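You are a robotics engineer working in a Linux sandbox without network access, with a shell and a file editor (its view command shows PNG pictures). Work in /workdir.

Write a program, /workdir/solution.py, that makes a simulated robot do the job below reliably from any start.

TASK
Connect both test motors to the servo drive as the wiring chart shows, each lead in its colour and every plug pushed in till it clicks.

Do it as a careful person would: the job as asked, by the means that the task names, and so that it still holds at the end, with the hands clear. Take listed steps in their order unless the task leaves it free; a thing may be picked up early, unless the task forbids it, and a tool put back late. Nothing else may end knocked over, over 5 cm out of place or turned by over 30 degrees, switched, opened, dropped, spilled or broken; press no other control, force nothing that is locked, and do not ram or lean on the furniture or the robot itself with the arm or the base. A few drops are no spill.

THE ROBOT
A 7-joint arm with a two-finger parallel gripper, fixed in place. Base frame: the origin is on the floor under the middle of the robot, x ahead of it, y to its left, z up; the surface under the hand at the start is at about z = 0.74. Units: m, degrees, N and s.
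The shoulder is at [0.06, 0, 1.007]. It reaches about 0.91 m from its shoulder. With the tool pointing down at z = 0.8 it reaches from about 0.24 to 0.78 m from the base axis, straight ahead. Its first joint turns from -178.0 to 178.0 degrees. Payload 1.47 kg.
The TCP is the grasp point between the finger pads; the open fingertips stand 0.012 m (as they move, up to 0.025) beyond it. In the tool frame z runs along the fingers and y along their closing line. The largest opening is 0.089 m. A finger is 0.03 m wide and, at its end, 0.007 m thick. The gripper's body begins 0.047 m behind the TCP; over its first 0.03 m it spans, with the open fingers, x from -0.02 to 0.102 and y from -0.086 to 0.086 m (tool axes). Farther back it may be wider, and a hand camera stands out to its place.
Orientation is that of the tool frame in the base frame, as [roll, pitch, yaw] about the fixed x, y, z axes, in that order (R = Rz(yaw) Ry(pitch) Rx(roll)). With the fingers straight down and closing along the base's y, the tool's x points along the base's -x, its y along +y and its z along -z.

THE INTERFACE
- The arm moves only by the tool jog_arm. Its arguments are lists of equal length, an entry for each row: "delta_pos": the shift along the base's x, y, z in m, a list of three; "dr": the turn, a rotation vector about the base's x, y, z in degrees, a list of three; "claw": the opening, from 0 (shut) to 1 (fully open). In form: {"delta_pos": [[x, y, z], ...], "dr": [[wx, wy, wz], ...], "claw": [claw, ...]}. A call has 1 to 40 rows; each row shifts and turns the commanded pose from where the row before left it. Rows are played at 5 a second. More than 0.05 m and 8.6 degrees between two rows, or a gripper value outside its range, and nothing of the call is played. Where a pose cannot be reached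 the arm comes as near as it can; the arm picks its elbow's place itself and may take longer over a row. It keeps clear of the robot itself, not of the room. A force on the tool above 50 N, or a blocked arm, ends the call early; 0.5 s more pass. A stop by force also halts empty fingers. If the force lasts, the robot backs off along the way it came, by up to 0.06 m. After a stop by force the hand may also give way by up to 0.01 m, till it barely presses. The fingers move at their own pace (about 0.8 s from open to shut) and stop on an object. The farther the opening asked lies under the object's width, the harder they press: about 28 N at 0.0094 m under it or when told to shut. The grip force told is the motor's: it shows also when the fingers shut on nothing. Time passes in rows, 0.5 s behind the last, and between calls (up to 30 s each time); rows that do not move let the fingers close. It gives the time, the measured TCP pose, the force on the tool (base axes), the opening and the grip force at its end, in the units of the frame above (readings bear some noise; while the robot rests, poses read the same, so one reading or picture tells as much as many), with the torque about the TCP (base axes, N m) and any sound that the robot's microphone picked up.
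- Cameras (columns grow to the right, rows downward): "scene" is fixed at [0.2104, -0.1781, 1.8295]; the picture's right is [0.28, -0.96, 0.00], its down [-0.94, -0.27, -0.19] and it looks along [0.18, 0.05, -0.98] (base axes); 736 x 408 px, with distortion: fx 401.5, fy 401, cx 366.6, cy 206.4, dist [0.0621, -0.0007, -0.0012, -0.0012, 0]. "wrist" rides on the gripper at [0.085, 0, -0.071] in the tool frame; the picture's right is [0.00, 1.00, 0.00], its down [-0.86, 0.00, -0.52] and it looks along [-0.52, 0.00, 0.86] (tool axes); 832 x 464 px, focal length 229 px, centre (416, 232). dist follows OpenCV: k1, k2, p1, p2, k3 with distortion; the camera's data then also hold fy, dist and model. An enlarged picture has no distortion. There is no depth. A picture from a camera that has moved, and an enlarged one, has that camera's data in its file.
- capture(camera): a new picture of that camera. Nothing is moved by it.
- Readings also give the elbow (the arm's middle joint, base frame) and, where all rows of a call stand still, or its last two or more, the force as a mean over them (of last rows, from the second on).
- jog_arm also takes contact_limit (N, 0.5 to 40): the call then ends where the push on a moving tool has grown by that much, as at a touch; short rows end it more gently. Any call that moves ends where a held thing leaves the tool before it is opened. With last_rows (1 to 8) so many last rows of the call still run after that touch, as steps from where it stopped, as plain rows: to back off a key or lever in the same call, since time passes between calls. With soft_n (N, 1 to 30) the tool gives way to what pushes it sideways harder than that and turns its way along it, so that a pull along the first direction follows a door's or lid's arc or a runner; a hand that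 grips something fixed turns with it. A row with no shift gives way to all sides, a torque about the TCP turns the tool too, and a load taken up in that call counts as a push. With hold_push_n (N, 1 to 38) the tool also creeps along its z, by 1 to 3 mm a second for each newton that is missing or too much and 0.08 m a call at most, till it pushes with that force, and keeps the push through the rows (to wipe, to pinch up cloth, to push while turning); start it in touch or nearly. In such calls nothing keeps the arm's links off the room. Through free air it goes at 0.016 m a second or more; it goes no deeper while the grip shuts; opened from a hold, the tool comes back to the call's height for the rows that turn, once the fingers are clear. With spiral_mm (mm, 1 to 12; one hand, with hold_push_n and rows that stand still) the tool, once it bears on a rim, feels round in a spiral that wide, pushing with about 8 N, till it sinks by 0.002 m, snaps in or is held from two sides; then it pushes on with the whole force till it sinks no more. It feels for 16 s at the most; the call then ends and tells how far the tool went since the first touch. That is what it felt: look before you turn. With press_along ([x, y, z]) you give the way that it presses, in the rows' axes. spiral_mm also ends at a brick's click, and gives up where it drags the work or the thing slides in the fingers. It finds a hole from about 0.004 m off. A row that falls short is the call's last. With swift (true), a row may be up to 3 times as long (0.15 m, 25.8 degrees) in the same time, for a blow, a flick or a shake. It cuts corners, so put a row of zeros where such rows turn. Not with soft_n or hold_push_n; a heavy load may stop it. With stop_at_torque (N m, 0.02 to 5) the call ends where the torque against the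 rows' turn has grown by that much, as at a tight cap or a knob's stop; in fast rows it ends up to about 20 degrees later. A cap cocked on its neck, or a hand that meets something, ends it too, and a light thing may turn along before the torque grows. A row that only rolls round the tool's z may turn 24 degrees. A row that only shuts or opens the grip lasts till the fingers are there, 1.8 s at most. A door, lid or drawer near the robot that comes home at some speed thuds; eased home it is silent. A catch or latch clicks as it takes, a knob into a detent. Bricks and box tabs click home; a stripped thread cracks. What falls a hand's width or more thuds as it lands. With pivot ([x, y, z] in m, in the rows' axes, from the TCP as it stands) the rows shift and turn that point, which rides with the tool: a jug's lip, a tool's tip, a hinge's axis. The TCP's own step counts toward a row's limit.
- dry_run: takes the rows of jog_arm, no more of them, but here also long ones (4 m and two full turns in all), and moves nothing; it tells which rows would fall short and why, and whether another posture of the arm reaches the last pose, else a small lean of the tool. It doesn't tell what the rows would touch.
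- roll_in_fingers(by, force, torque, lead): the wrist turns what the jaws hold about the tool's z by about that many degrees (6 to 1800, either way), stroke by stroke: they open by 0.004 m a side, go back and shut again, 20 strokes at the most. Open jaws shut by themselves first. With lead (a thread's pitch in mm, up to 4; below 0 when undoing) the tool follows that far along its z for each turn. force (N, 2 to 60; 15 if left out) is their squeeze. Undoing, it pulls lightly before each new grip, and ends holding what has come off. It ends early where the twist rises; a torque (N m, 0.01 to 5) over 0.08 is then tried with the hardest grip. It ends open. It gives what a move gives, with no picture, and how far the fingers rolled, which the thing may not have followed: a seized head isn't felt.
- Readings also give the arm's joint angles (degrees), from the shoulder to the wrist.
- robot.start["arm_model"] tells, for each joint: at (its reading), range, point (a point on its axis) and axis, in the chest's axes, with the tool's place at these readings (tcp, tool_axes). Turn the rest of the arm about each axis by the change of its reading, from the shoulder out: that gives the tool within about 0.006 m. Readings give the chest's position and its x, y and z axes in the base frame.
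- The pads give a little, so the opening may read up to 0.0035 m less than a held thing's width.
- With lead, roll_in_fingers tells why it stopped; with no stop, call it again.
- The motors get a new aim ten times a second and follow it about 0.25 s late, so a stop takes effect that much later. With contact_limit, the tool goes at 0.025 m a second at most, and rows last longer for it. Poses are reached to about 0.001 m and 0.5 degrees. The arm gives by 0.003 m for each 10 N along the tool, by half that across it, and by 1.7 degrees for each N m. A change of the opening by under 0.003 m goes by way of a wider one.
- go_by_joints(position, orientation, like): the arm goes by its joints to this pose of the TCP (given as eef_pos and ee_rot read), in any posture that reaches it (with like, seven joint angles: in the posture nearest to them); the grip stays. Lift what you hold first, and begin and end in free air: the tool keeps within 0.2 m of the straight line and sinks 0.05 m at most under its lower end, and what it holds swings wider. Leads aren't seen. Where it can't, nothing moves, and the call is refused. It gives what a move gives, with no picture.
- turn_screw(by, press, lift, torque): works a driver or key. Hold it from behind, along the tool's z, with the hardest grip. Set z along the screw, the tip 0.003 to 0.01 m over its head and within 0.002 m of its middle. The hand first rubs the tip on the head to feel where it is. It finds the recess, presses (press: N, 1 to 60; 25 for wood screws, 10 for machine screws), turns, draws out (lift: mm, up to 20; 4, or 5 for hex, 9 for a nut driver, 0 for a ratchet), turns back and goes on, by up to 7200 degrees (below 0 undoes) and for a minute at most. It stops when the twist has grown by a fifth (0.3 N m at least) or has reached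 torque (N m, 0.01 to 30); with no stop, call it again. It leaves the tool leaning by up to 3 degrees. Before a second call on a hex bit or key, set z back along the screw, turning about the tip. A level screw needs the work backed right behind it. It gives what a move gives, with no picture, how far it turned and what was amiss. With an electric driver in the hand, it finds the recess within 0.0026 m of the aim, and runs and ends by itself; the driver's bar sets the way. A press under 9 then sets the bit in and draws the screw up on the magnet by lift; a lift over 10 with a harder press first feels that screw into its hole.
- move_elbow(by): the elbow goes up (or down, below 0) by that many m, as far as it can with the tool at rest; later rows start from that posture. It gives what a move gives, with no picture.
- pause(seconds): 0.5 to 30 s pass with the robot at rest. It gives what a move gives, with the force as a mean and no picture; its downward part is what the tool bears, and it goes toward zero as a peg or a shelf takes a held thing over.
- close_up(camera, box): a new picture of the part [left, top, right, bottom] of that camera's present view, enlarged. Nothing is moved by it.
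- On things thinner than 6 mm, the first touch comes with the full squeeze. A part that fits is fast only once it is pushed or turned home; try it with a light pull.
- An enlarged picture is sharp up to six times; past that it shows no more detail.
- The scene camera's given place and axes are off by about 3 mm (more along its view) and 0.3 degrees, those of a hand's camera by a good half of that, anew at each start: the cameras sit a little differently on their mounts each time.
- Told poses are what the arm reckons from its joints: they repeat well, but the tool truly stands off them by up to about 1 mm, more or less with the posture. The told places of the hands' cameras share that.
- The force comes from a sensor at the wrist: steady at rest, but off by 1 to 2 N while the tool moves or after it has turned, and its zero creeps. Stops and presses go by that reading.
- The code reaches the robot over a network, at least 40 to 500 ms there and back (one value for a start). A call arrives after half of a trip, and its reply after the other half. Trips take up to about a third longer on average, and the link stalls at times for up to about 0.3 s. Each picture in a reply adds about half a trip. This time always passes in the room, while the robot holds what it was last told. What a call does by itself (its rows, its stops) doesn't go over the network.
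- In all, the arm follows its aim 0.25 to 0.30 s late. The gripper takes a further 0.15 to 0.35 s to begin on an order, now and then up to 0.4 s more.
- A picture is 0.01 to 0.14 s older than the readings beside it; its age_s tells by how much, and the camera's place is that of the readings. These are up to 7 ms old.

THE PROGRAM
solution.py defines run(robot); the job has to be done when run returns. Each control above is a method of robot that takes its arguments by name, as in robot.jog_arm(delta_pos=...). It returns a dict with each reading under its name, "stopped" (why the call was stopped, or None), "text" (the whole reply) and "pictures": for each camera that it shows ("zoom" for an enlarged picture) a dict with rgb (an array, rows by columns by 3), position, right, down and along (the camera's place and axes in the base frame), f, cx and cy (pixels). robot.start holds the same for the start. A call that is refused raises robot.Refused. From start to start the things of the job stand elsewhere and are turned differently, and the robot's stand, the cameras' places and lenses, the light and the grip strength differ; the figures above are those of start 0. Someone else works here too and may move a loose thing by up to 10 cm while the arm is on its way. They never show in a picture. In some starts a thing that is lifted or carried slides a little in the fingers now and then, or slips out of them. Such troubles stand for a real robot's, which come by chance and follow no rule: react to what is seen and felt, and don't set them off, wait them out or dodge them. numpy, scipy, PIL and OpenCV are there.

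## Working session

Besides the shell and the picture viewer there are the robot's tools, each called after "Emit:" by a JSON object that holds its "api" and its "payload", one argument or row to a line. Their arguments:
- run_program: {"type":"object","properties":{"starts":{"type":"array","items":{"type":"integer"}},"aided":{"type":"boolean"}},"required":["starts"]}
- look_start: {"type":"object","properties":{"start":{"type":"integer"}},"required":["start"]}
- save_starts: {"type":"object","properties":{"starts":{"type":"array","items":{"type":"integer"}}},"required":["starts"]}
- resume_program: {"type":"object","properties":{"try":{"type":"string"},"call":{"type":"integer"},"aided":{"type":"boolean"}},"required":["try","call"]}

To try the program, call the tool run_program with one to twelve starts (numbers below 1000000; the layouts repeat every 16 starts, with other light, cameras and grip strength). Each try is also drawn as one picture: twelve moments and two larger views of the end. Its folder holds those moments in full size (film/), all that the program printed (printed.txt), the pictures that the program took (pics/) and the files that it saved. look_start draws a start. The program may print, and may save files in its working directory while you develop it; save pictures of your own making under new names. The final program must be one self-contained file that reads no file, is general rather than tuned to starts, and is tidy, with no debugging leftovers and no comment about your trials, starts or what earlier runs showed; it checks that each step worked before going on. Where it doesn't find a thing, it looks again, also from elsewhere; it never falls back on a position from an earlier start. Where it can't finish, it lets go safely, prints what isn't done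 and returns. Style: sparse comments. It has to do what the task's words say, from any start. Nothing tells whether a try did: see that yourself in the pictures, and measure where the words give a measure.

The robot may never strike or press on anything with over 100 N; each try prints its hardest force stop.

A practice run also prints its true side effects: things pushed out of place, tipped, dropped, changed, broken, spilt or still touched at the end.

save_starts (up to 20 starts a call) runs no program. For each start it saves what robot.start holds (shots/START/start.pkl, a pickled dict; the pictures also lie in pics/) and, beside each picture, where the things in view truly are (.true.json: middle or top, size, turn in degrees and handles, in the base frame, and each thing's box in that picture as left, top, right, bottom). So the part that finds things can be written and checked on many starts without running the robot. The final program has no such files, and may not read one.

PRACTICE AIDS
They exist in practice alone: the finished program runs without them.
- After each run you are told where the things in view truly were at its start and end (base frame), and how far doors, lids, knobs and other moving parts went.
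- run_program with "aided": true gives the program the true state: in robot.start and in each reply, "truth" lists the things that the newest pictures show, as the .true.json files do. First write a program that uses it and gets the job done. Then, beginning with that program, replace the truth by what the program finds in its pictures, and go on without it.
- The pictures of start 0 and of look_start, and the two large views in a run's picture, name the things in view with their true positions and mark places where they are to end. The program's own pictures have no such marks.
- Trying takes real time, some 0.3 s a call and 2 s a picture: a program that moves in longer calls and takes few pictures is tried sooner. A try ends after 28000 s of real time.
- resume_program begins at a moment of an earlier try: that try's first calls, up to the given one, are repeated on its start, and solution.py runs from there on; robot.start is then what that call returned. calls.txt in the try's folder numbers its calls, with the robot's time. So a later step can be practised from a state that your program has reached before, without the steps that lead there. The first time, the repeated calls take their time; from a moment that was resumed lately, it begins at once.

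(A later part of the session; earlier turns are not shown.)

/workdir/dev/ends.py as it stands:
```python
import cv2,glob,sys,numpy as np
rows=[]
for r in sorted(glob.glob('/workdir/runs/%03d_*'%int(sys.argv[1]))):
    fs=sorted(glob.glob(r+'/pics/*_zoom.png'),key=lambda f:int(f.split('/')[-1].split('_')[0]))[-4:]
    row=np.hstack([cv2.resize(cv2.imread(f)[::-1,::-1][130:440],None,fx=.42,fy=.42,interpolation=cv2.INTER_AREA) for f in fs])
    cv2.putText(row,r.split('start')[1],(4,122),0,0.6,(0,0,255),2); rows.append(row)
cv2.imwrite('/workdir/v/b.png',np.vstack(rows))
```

Emit:
{"api": "run_program", "payload": {
  "starts": [268,269,270,271,273,275,276,277]
}}

```text
start 268: the program ran to its end; ended at 702 s after 351 calls; force stops 0; side effects: none; picture: runs/037_start268/film.png
truly, at the start (base frame, m): purple brake lead middle [0.172, 0.319, 0.744]; purple plug middle [0.264, 0.404, 0.747], turned -66.0 degrees; purple plug middle [0.298, 0.324, 0.746], turned -69.0 degrees; orange power lead middle [0.138, 0.486, 0.744]; orange plug middle [0.186, 0.6, 0.748], turned -42.0 degrees; orange plug middle [0.246, 0.546, 0.748], turned -42.0 degrees; green encoder lead middle [0.257, 0.412, 0.743]; green plug middle [0.332, 0.511, 0.746], turned -56.0 degrees; green plug middle [0.376, 0.444, 0.746], turned -55.0 degrees; orange power lead middle [0.367, 0.215, 0.744]; orange plug middle [0.445, 0.311, 0.748], turned -58.0 degrees; orange plug middle [0.488, 0.243, 0.748], turned -58.0 degrees; green encoder lead middle [0.538, -0.024, 0.743]; green plug middle [0.597, 0.085, 0.746], turned -47.0 degrees; green plug middle [0.652, 0.026, 0.746], turned -47.0 degrees; purple brake lead middle [0.506, 0.118, 0.743]
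truly, at the end (base frame, m): purple brake lead middle [0.261, 0.46, 0.766]; purple plug middle [0.283, 0.598, 0.781], turned -45.0 degrees; purple plug middle [0.396, 0.485, 0.782], turned -45.0 degrees; orange power lead middle [0.271, 0.473, 0.767]; orange plug middle [0.248, 0.633, 0.782], turned -44.0 degrees; orange plug middle [0.431, 0.45, 0.782], turned -46.0 degrees; green encoder lead middle [0.317, 0.415, 0.761]; green plug middle [0.318, 0.562, 0.782], turned -45.0 degrees; green plug middle [0.467, 0.414, 0.782], turned -45.0 degrees; orange power lead middle [0.501, 0.23, 0.766]; orange plug middle [0.502, 0.379, 0.782], turned -45.0 degrees; orange plug middle [0.651, 0.23, 0.782], turned -45.0 degrees; green encoder lead middle [0.561, 0.182, 0.771]; green plug middle [0.538, 0.343, 0.782], turned -45.0 degrees; green plug middle [0.721, 0.16, 0.782], turned -45.0 degrees; purple brake lead middle [0.551, 0.173, 0.762]
All twelve plugs have clicked in as the chart shows.

start 269: the program ran to its end; ended at 614 s after 338 calls; force stops 0; side effects: none; picture: runs/037_start269/film.png
truly, at the start (base frame, m): purple brake lead middle [0.298, 0.213, 0.743]; purple plug middle [0.416, 0.247, 0.746], turned -93.0 degrees; purple plug middle [0.415, 0.171, 0.746], turned -91.0 degrees; orange power lead middle [0.359, 0.315, 0.745]; orange plug middle [0.444, 0.405, 0.748], turned -62.0 degrees; orange plug middle [0.481, 0.333, 0.748], turned -63.0 degrees; green encoder lead middle [0.397, 0.057, 0.743]; green plug middle [0.498, 0.115, 0.746], turned -70.0 degrees; green plug middle [0.525, 0.04, 0.746], turned -70.0 degrees; orange power lead middle [0.364, -0.035, 0.745]; orange plug middle [0.485, -0.003, 0.748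], turned -94.0 degrees; orange plug middle [0.477, -0.083, 0.748], turned -94.0 degrees; green encoder lead middle [0.404, -0.358, 0.743]; green plug middle [0.499, -0.277, 0.746], turned -69.0 degrees; green plug middle [0.528, -0.352, 0.746], turned -69.0 degrees; purple brake lead middle [0.266, -0.06, 0.741]
truly, at the end (base frame, m): purple brake lead middle [0.462, 0.243, 0.763]; purple plug middle [0.573, 0.322, 0.782], turned -90.0 degrees; purple plug middle [0.573, 0.162, 0.782], turned -90.0 degrees; orange power lead middle [0.477, 0.243, 0.765]; orange plug middle [0.573, 0.372, 0.782], turned -89.0 degrees; orange plug middle [0.573, 0.113, 0.782], turned -91.0 degrees; green encoder lead middle [0.467, 0.175, 0.767]; green plug middle [0.573, 0.272, 0.782], turned -90.0 degrees; green plug middle [0.573, 0.062, 0.782], turned -90.0 degrees; orange power lead middle [0.468, -0.093, 0.763]; orange plug middle [0.573, 0.012, 0.782], turned -90.0 degrees; orange plug middle [0.573, -0.198, 0.782], turned -90.0 degrees; green encoder lead middle [0.476, -0.167, 0.767]; green plug middle [0.573, -0.038, 0.782], turned -90.0 degrees; green plug middle [0.573, -0.297, 0.782], turned -91.0 degrees; purple brake lead middle [0.461, -0.168, 0.766]
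All twelve plugs have clicked in as the chart shows.

start 270: the program ran to its end; ended at 585 s after 340 calls; force stops 0; side effects: none; picture: runs/037_start270/film.png
truly, at the start (base frame, m): purple brake lead middle [0.17, 0.465, 0.743]; purple plug middle [0.228, 0.575, 0.746], turned -47.0 degrees; purple plug middle [0.283, 0.517, 0.746], turned -47.0 degrees; orange power lead middle [0.03, 0.57, 0.744]; orange plug middle [0.126, 0.648, 0.748], turned -70.0 degrees; orange plug middle [0.154, 0.573, 0.748], turned -69.0 degrees; green encoder lead middle [0.294, 0.328, 0.743]; green plug middle [0.323, 0.449, 0.746], turned -33.0 degrees; green plug middle [0.391, 0.406, 0.746], turned -33.0 degrees; orange power lead middle [0.338, 0.217, 0.744]; orange plug middle [0.394, 0.327, 0.748], turned -46.0 degrees; orange plug middle [0.45, 0.27, 0.748], turned -46.0 degrees; green encoder lead middle [0.629, 0.04, 0.743]; green plug middle [0.642, 0.163, 0.746], turned -25.0 degrees; green plug middle [0.715, 0.129, 0.746], turned -25.0 degrees; purple brake lead middle [0.465, 0.162, 0.743]
truly, at the end (base frame, m): purple brake lead middle [0.219, 0.505, 0.763]; purple plug middle [0.248, 0.633, 0.782], turned -45.0 degrees; purple plug middle [0.361, 0.52, 0.782], turned -45.0 degrees; orange power lead middle [0.239, 0.506, 0.764]; orange plug middle [0.213, 0.668, 0.782], turned -44.0 degrees; orange plug middle [0.396, 0.485, 0.782], turned -47.0 degrees; green encoder lead middle [0.274, 0.467, 0.768]; green plug middle [0.283, 0.598, 0.782], turned -45.0 degrees; green plug middle [0.432, 0.45, 0.782], turned -45.0 degrees; orange power lead middle [0.466, 0.265, 0.766]; orange plug middle [0.467, 0.414, 0.782],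 turned -45.0 degrees; orange plug middle [0.615, 0.266, 0.782], turned -45.0 degrees; green encoder lead middle [0.525, 0.217, 0.769]; green plug middle [0.502, 0.378, 0.781], turned -44.0 degrees; green plug middle [0.686, 0.195, 0.781], turned -46.0 degrees; purple brake lead middle [0.516, 0.208, 0.761]
All twelve plugs have clicked in as the chart shows.

start 271: the program ran to its end; ended at 631 s after 370 calls; force stops 0; side effects: none; picture: runs/037_start271/film.png
truly, at the start (base frame, m): purple brake lead middle [0.346, 0.194, 0.744]; purple plug middle [0.471, 0.201, 0.747], turned -106.0 degrees; purple plug middle [0.447, 0.12, 0.746], turned -108.0 degrees; orange power lead middle [0.398, 0.247, 0.746]; orange plug middle [0.493, 0.325, 0.748], turned -69.0 degrees; orange plug middle [0.521, 0.25, 0.748], turned -69.0 degrees; green encoder lead middle [0.409, -0.02, 0.743]; green plug middle [0.512, 0.049, 0.746], turned -75.0 degrees; green plug middle [0.533, -0.029, 0.746], turned -75.0 degrees; orange power lead middle [0.342, -0.104, 0.746]; orange plug middle [0.461, -0.07, 0.749], turned -92.0 degrees; orange plug middle [0.456, -0.151, 0.748], turned -93.0 degrees; green encoder lead middle [0.391, -0.431, 0.743]; green plug middle [0.504, -0.38, 0.746], turned -85.0 degrees; green plug middle [0.512, -0.46, 0.746], turned -85.0 degrees; purple brake lead middle [0.362, -0.28, 0.743]
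truly, at the end (base frame, m): purple brake lead middle [0.461, 0.144, 0.766]; purple plug middle [0.573, 0.222, 0.782], turned -90.0 degrees; purple plug middle [0.573, 0.063, 0.782], turned -91.0 degrees; orange power lead middle [0.476, 0.142, 0.767]; orange plug middle [0.573, 0.272, 0.782], turned -89.0 degrees; orange plug middle [0.573, 0.013, 0.782], turned -91.0 degrees; green encoder lead middle [0.468, 0.068, 0.762]; green plug middle [0.573, 0.172, 0.782], turned -90.0 degrees; green plug middle [0.573, -0.037, 0.782], turned -90.0 degrees; orange power lead middle [0.467, -0.192, 0.766]; orange plug middle [0.573, -0.088, 0.782], turned -90.0 degrees; orange plug middle [0.573, -0.297, 0.782], turned -90.0 degrees; green encoder lead middle [0.475, -0.267, 0.771]; green plug middle [0.573, -0.138, 0.782], turned -90.0 degrees; green plug middle [0.573, -0.397, 0.782], turned -90.0 degrees; purple brake lead middle [0.462, -0.267, 0.762]
All twelve plugs have clicked in as the chart shows.

start 273: the program ran to its end; ended at 546 s after 329 calls; force stops 0; side effects: none; picture: runs/037_start273/film.png
truly, at the start (base frame, m): purple brake lead middle [0.093, 0.535, 0.743]; purple plug middle [0.193, 0.609, 0.746], turned -73.0 degrees; purple plug middle [0.217, 0.532, 0.746], turned -73.0 degrees; orange power lead middle [0.005, 0.651, 0.744]; orange plug middle [0.108, 0.719, 0.748], turned -76.0 degrees; orange plug middle [0.128, 0.641, 0.748], turned -76.0 degrees; green encoder lead middle [0.239, 0.356, 0.744]; green plug middle [0.3, 0.467, 0.746], turned -48.0 degrees; green plug middle [0.354, 0.4, 0.747], turned -49.0 degrees; orange power lead middle [0.296, 0.321, 0.745]; orange plug middle [0.402, 0.387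, 0.748], turned -77.0 degrees; orange plug middle [0.418, 0.309, 0.748], turned -77.0 degrees; green encoder lead middle [0.445, 0.076, 0.743]; green plug middle [0.521, 0.175, 0.746], turned -55.0 degrees; green plug middle [0.564, 0.108, 0.746], turned -57.0 degrees; purple brake lead middle [0.484, 0.176, 0.744]
truly, at the end (base frame, m): purple brake lead middle [0.178, 0.55, 0.77]; purple plug middle [0.212, 0.669, 0.782], turned -45.0 degrees; purple plug middle [0.325, 0.556, 0.782], turned -45.0 degrees; orange power lead middle [0.2, 0.543, 0.768]; orange plug middle [0.177, 0.703, 0.782], turned -43.0 degrees; orange plug middle [0.36, 0.521, 0.782], turned -47.0 degrees; green encoder lead middle [0.251, 0.483, 0.764]; green plug middle [0.248, 0.633, 0.782], turned -44.0 degrees; green plug middle [0.396, 0.485, 0.782], turned -45.0 degrees; orange power lead middle [0.43, 0.301, 0.765]; orange plug middle [0.432, 0.449, 0.782], turned -45.0 degrees; orange plug middle [0.58, 0.301, 0.782], turned -47.0 degrees; green encoder lead middle [0.49, 0.253, 0.769]; green plug middle [0.467, 0.414, 0.782], turned -45.0 degrees; green plug middle [0.651, 0.23, 0.782], turned -45.0 degrees; purple brake lead middle [0.48, 0.244, 0.763]
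All twelve plugs have clicked in as the chart shows.

start 275: the program ran to its end; ended at 624 s after 323 calls; force stops 0; side effects: none; picture: runs/037_start275/film.png
truly, at the start (base frame, m): purple brake lead middle [0.376, 0.158, 0.743]; purple plug middle [0.49, 0.209, 0.746], turned -85.0 degrees; purple plug middle [0.497, 0.13, 0.746], turned -85.0 degrees; orange power lead middle [0.395, 0.37, 0.744]; orange plug middle [0.516, 0.393, 0.748], turned -98.0 degrees; orange plug middle [0.505, 0.314, 0.748], turned -98.0 degrees; green encoder lead middle [0.404, 0.065, 0.743]; green plug middle [0.526, 0.095, 0.746], turned -94.0 degrees; green plug middle [0.517, 0.019, 0.746], turned -95.0 degrees; orange power lead middle [0.383, -0.016, 0.746]; orange plug middle [0.502, -0.041, 0.748], turned -120.0 degrees; orange plug middle [0.471, -0.101, 0.748], turned -117.0 degrees; green encoder lead middle [0.4, -0.373, 0.743]; green plug middle [0.504, -0.305, 0.746], turned -76.0 degrees; green plug middle [0.524, -0.383, 0.746], turned -76.0 degrees; purple brake lead middle [0.361, -0.178, 0.743]
truly, at the end (base frame, m): purple brake lead middle [0.463, 0.203, 0.761]; purple plug middle [0.573, 0.272, 0.782], turned -90.0 degrees; purple plug middle [0.573, 0.113, 0.781], turned -90.0 degrees; orange power lead middle [0.477, 0.188, 0.763]; orange plug middle [0.573, 0.322, 0.782], turned -88.0 degrees; orange plug middle [0.573, 0.063, 0.782], turned -91.0 degrees; green encoder lead middle [0.474, 0.133, 0.767]; green plug middle [0.573, 0.222, 0.781], turned -90.0 degrees; green plug middle [0.573, 0.013, 0.782], turned -90.0 degrees; orange power lead middle [0.468, -0.142, 0.762]; orange plug middle [0.573, -0.038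, 0.782], turned -89.0 degrees; orange plug middle [0.573, -0.247, 0.782], turned -91.0 degrees; green encoder lead middle [0.476, -0.219, 0.766]; green plug middle [0.573, -0.088, 0.782], turned -89.0 degrees; green plug middle [0.573, -0.347, 0.782], turned -91.0 degrees; purple brake lead middle [0.468, -0.226, 0.768]
All twelve plugs have clicked in as the chart shows.

start 276: the program ran to its end; ended at 649 s after 368 calls; force stops 0; side effects: none; picture: runs/037_start276/film.png
truly, at the start (base frame, m): purple brake lead middle [0.125, 0.609, 0.749]; purple plug middle [0.232, 0.668, 0.746], turned -81.0 degrees; purple plug middle [0.245, 0.589, 0.746], turned -81.0 degrees; orange power lead middle [0.113, 0.429, 0.744]; orange plug middle [0.115, 0.552, 0.748], turned -20.0 degrees; orange plug middle [0.19, 0.525, 0.748], turned -20.0 degrees; green encoder lead middle [0.238, 0.47, 0.743]; green plug middle [0.333, 0.558, 0.746], turned -74.0 degrees; green plug middle [0.354, 0.481, 0.746], turned -74.0 degrees; orange power lead middle [0.376, 0.334, 0.744]; orange plug middle [0.421, 0.449, 0.748], turned -40.0 degrees; orange plug middle [0.482, 0.397, 0.748], turned -40.0 degrees; green encoder lead middle [0.487, 0.169, 0.745]; green plug middle [0.597, 0.227, 0.746], turned -80.0 degrees; green plug middle [0.609, 0.148, 0.746], turned -80.0 degrees; purple brake lead middle [0.444, 0.198, 0.744]
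truly, at the end (base frame, m): purple brake lead middle [0.225, 0.57, 0.764]; purple plug middle [0.248, 0.704, 0.782], turned -45.0 degrees; purple plug middle [0.361, 0.591, 0.782], turned -45.0 degrees; orange power lead middle [0.235, 0.578, 0.773]; orange plug middle [0.213, 0.739, 0.782], turned -44.0 degrees; orange plug middle [0.396, 0.556, 0.782], turned -46.0 degrees; green encoder lead middle [0.289, 0.515, 0.762]; green plug middle [0.283, 0.669, 0.782], turned -45.0 degrees; green plug middle [0.432, 0.52, 0.782], turned -45.0 degrees; orange power lead middle [0.462, 0.34, 0.765]; orange plug middle [0.467, 0.485, 0.782], turned -44.0 degrees; orange plug middle [0.615, 0.337, 0.782], turned -46.0 degrees; green encoder lead middle [0.53, 0.288, 0.77]; green plug middle [0.503, 0.449, 0.782], turned -43.0 degrees; green plug middle [0.686, 0.266, 0.782], turned -46.0 degrees; purple brake lead middle [0.516, 0.317, 0.77]
All twelve plugs have clicked in as the chart shows.

start 277: the program ran to its end; ended at 576 s after 328 calls; force stops 0; side effects: none; picture: runs/037_start277/film.png
truly, at the start (base frame, m): purple brake lead middle [0.203, 0.445, 0.743]; purple plug middle [0.275, 0.548, 0.746], turned -53.0 degrees; purple plug middle [0.321, 0.483, 0.746], turned -56.0 degrees; orange power lead middle [0.13, 0.504, 0.746]; orange plug middle [0.165, 0.623, 0.748], turned -34.0 degrees; orange plug middle [0.23, 0.575, 0.748], turned -37.0 degrees; green encoder lead middle [0.336, 0.319, 0.743]; green plug middle [0.347, 0.442, 0.746], turned -24.0 degrees; green plug middle [0.42, 0.41, 0.746], turned -24.0 degrees; orange power lead middle [0.384, 0.174, 0.744]; orange plug middle [0.402, 0.296, 0.748], turned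 -28.0 degrees; orange plug middle [0.473, 0.259, 0.748], turned -27.0 degrees; green encoder lead middle [0.505, 0.058, 0.745]; green plug middle [0.549, 0.173, 0.746], turned -40.0 degrees; green plug middle [0.612, 0.123, 0.746], turned -40.0 degrees; purple brake lead middle [0.48, 0.108, 0.743]
truly, at the end (base frame, m): purple brake lead middle [0.249, 0.481, 0.771]; purple plug middle [0.283, 0.598, 0.781], turned -46.0 degrees; purple plug middle [0.396, 0.485, 0.782], turned -45.0 degrees; orange power lead middle [0.271, 0.472, 0.768]; orange plug middle [0.248, 0.633, 0.782], turned -43.0 degrees; orange plug middle [0.431, 0.45, 0.782], turned -47.0 degrees; green encoder lead middle [0.317, 0.415, 0.763]; green plug middle [0.318, 0.562, 0.782], turned -45.0 degrees; green plug middle [0.467, 0.414, 0.782], turned -45.0 degrees; orange power lead middle [0.501, 0.229, 0.768]; orange plug middle [0.502, 0.379, 0.782], turned -45.0 degrees; orange plug middle [0.651, 0.23, 0.782], turned -45.0 degrees; green encoder lead middle [0.561, 0.183, 0.768]; green plug middle [0.538, 0.343, 0.782], turned -45.0 degrees; green plug middle [0.721, 0.16, 0.782], turned -46.0 degrees; purple brake lead middle [0.552, 0.172, 0.761]
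All twelve plugs have clicked in as the chart shows.
```

```bash
cd /workdir && python3 dev/ends.py 37 && for d in runs/037_*; do echo $d; cat $d/printed.txt; ls $d | tr '\n' ' '; echo; done
```

```text
runs/037_start268
All twelve plugs have clicked in as the chart shows.
calls.txt film film.png pics printed.txt solution.py 
runs/037_start269
All twelve plugs have clicked in as the chart shows.
calls.txt film film.png pics printed.txt solution.py 
runs/037_start270
All twelve plugs have clicked in as the chart shows.
calls.txt film film.png pics printed.txt solution.py 
runs/037_start271
All twelve plugs have clicked in as the chart shows.
calls.txt film film.png pics printed.txt solution.py 
runs/037_start273
All twelve plugs have clicked in as the chart shows.
calls.txt film film.png pics printed.txt solution.py 
runs/037_start275
All twelve plugs have clicked in as the chart shows.
calls.txt film film.png pics printed.txt solution.py 
runs/037_start276
All twelve plugs have clicked in as the chart shows.
calls.txt film film.png pics printed.txt solution.py 
runs/037_start277
All twelve plugs have clicked in as the chart shows.
calls.txt film film.png pics printed.txt solution.py 
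```

View /workdir/runs/037_start271/film.png

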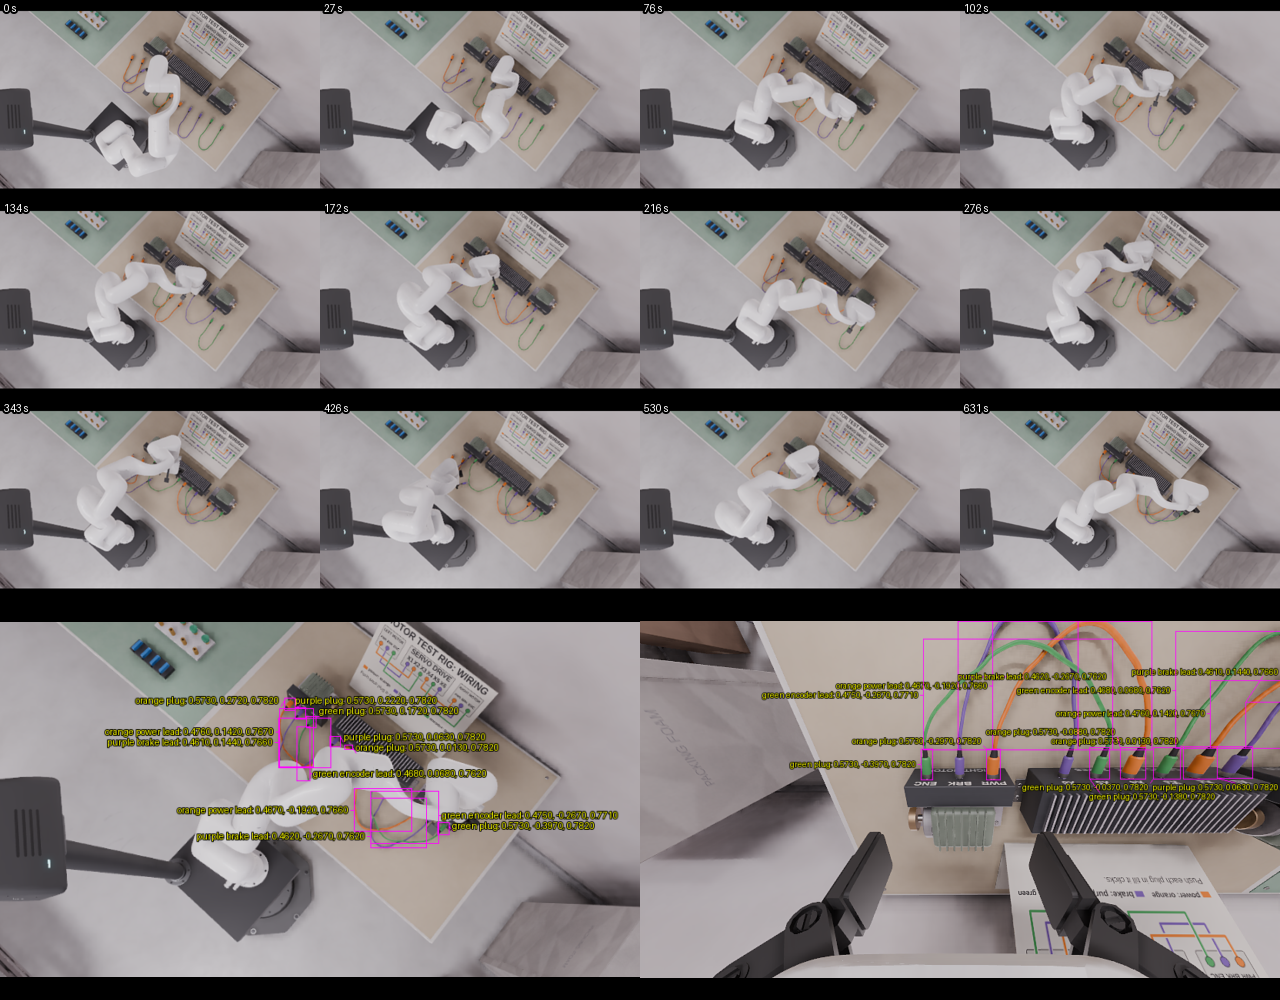

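View /workdir/v/b.png

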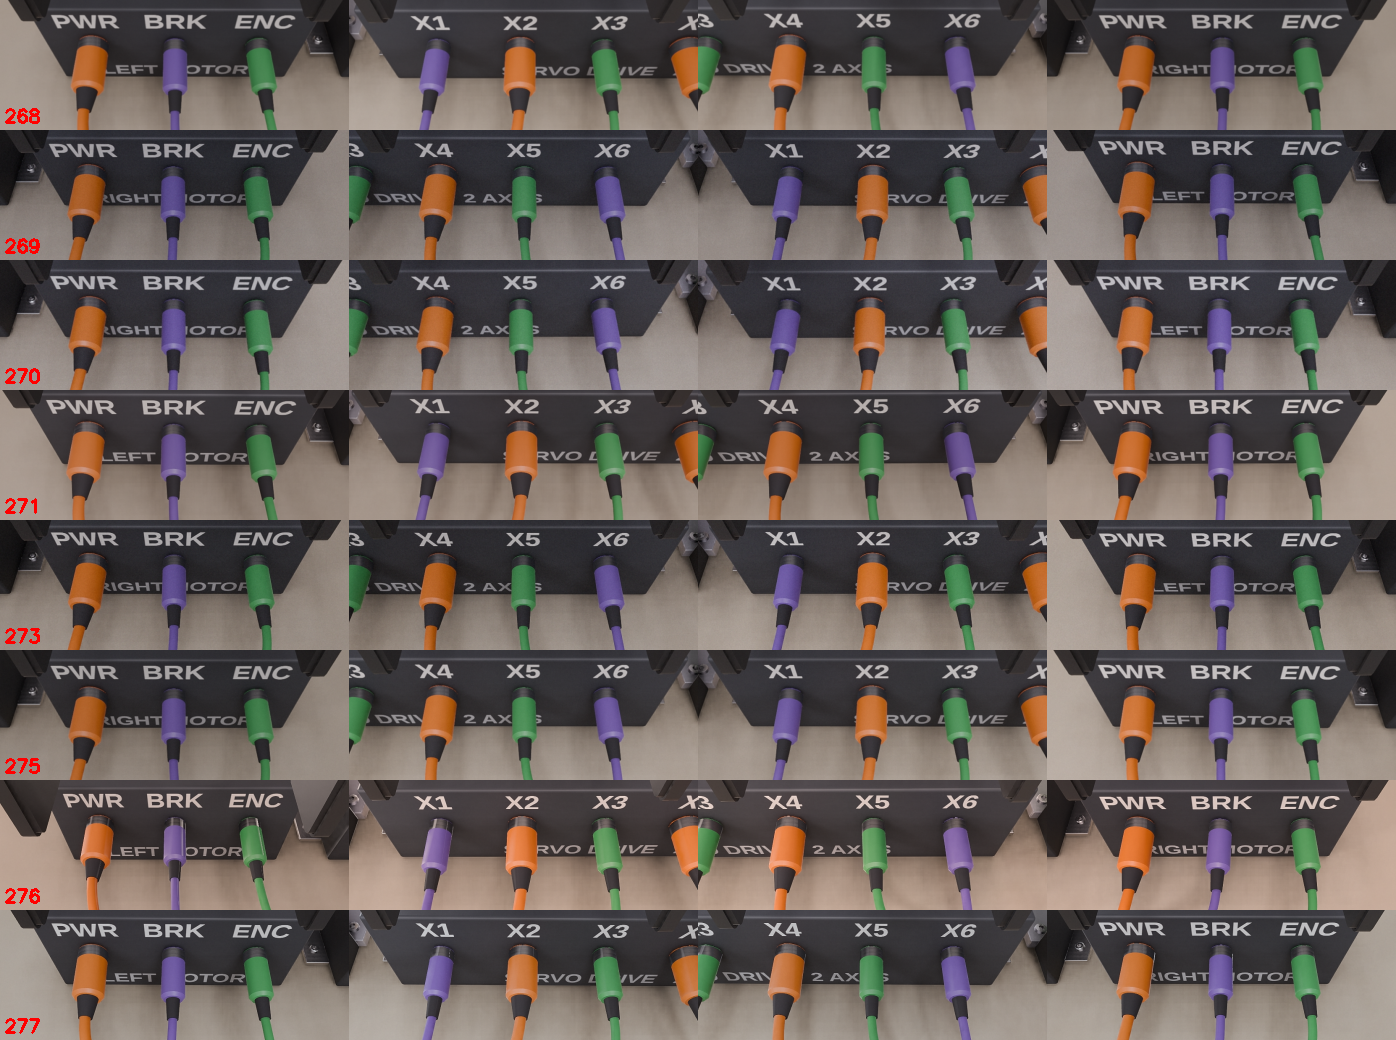

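```bash
cd /workdir && md5sum solution.py runs/037_start268/solution.py runs/036_start256/solution.py && grep -n -i -E "DEV|open\(|imwrite|imread|pickle|truth|np\.load|np\.save" solution.py; grep -n "print(" solution.py; grep -n -i "chart" solution.py
```

```text
b998963fd12bba8e354a6f1c91bb9b86  solution.py
b998963fd12bba8e354a6f1c91bb9b86  runs/037_start268/solution.py
b998963fd12bba8e354a6f1c91bb9b86  runs/036_start256/solution.py
1162:            print(f"Looking again: {trouble}.")
1195:            print(f"Going by the camera's told place: {trouble}.")
1641:                print(f"The plug for {TERMINALS[terminal]}: {trouble}.")
1651:        print(f"Stopping: {trouble}.")
1655:        print(f"Not plugged in: {', '.join(missing)}.")
1657:        print("All twelve plugs have clicked in as the chart shows.")
1:"""Wires two test motors to a servo drive as the chart behind them shows.
442:def read_chart(view):
453:        raise Trouble("the chart's terminals are not in view")
462:            raise Trouble(f"the chart's {name} terminals were not made out")
467:                raise Trouble(f"a {name} line of the chart was not followed from a motor to the drive")
1191:        self.wiring = retry(self.look_at_chart, [(0.0, 2.4), (0.08, 1.9), (-0.08, 1.9), (0.0, 3.0)])
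1211:    def look_at_chart(self, variant):
1214:        return read_chart(self.arm.look_at([0.2, 0.0, TABLE + 0.14], zoom))
1657:        print("All twelve plugs have clicked in as the chart shows.")
```

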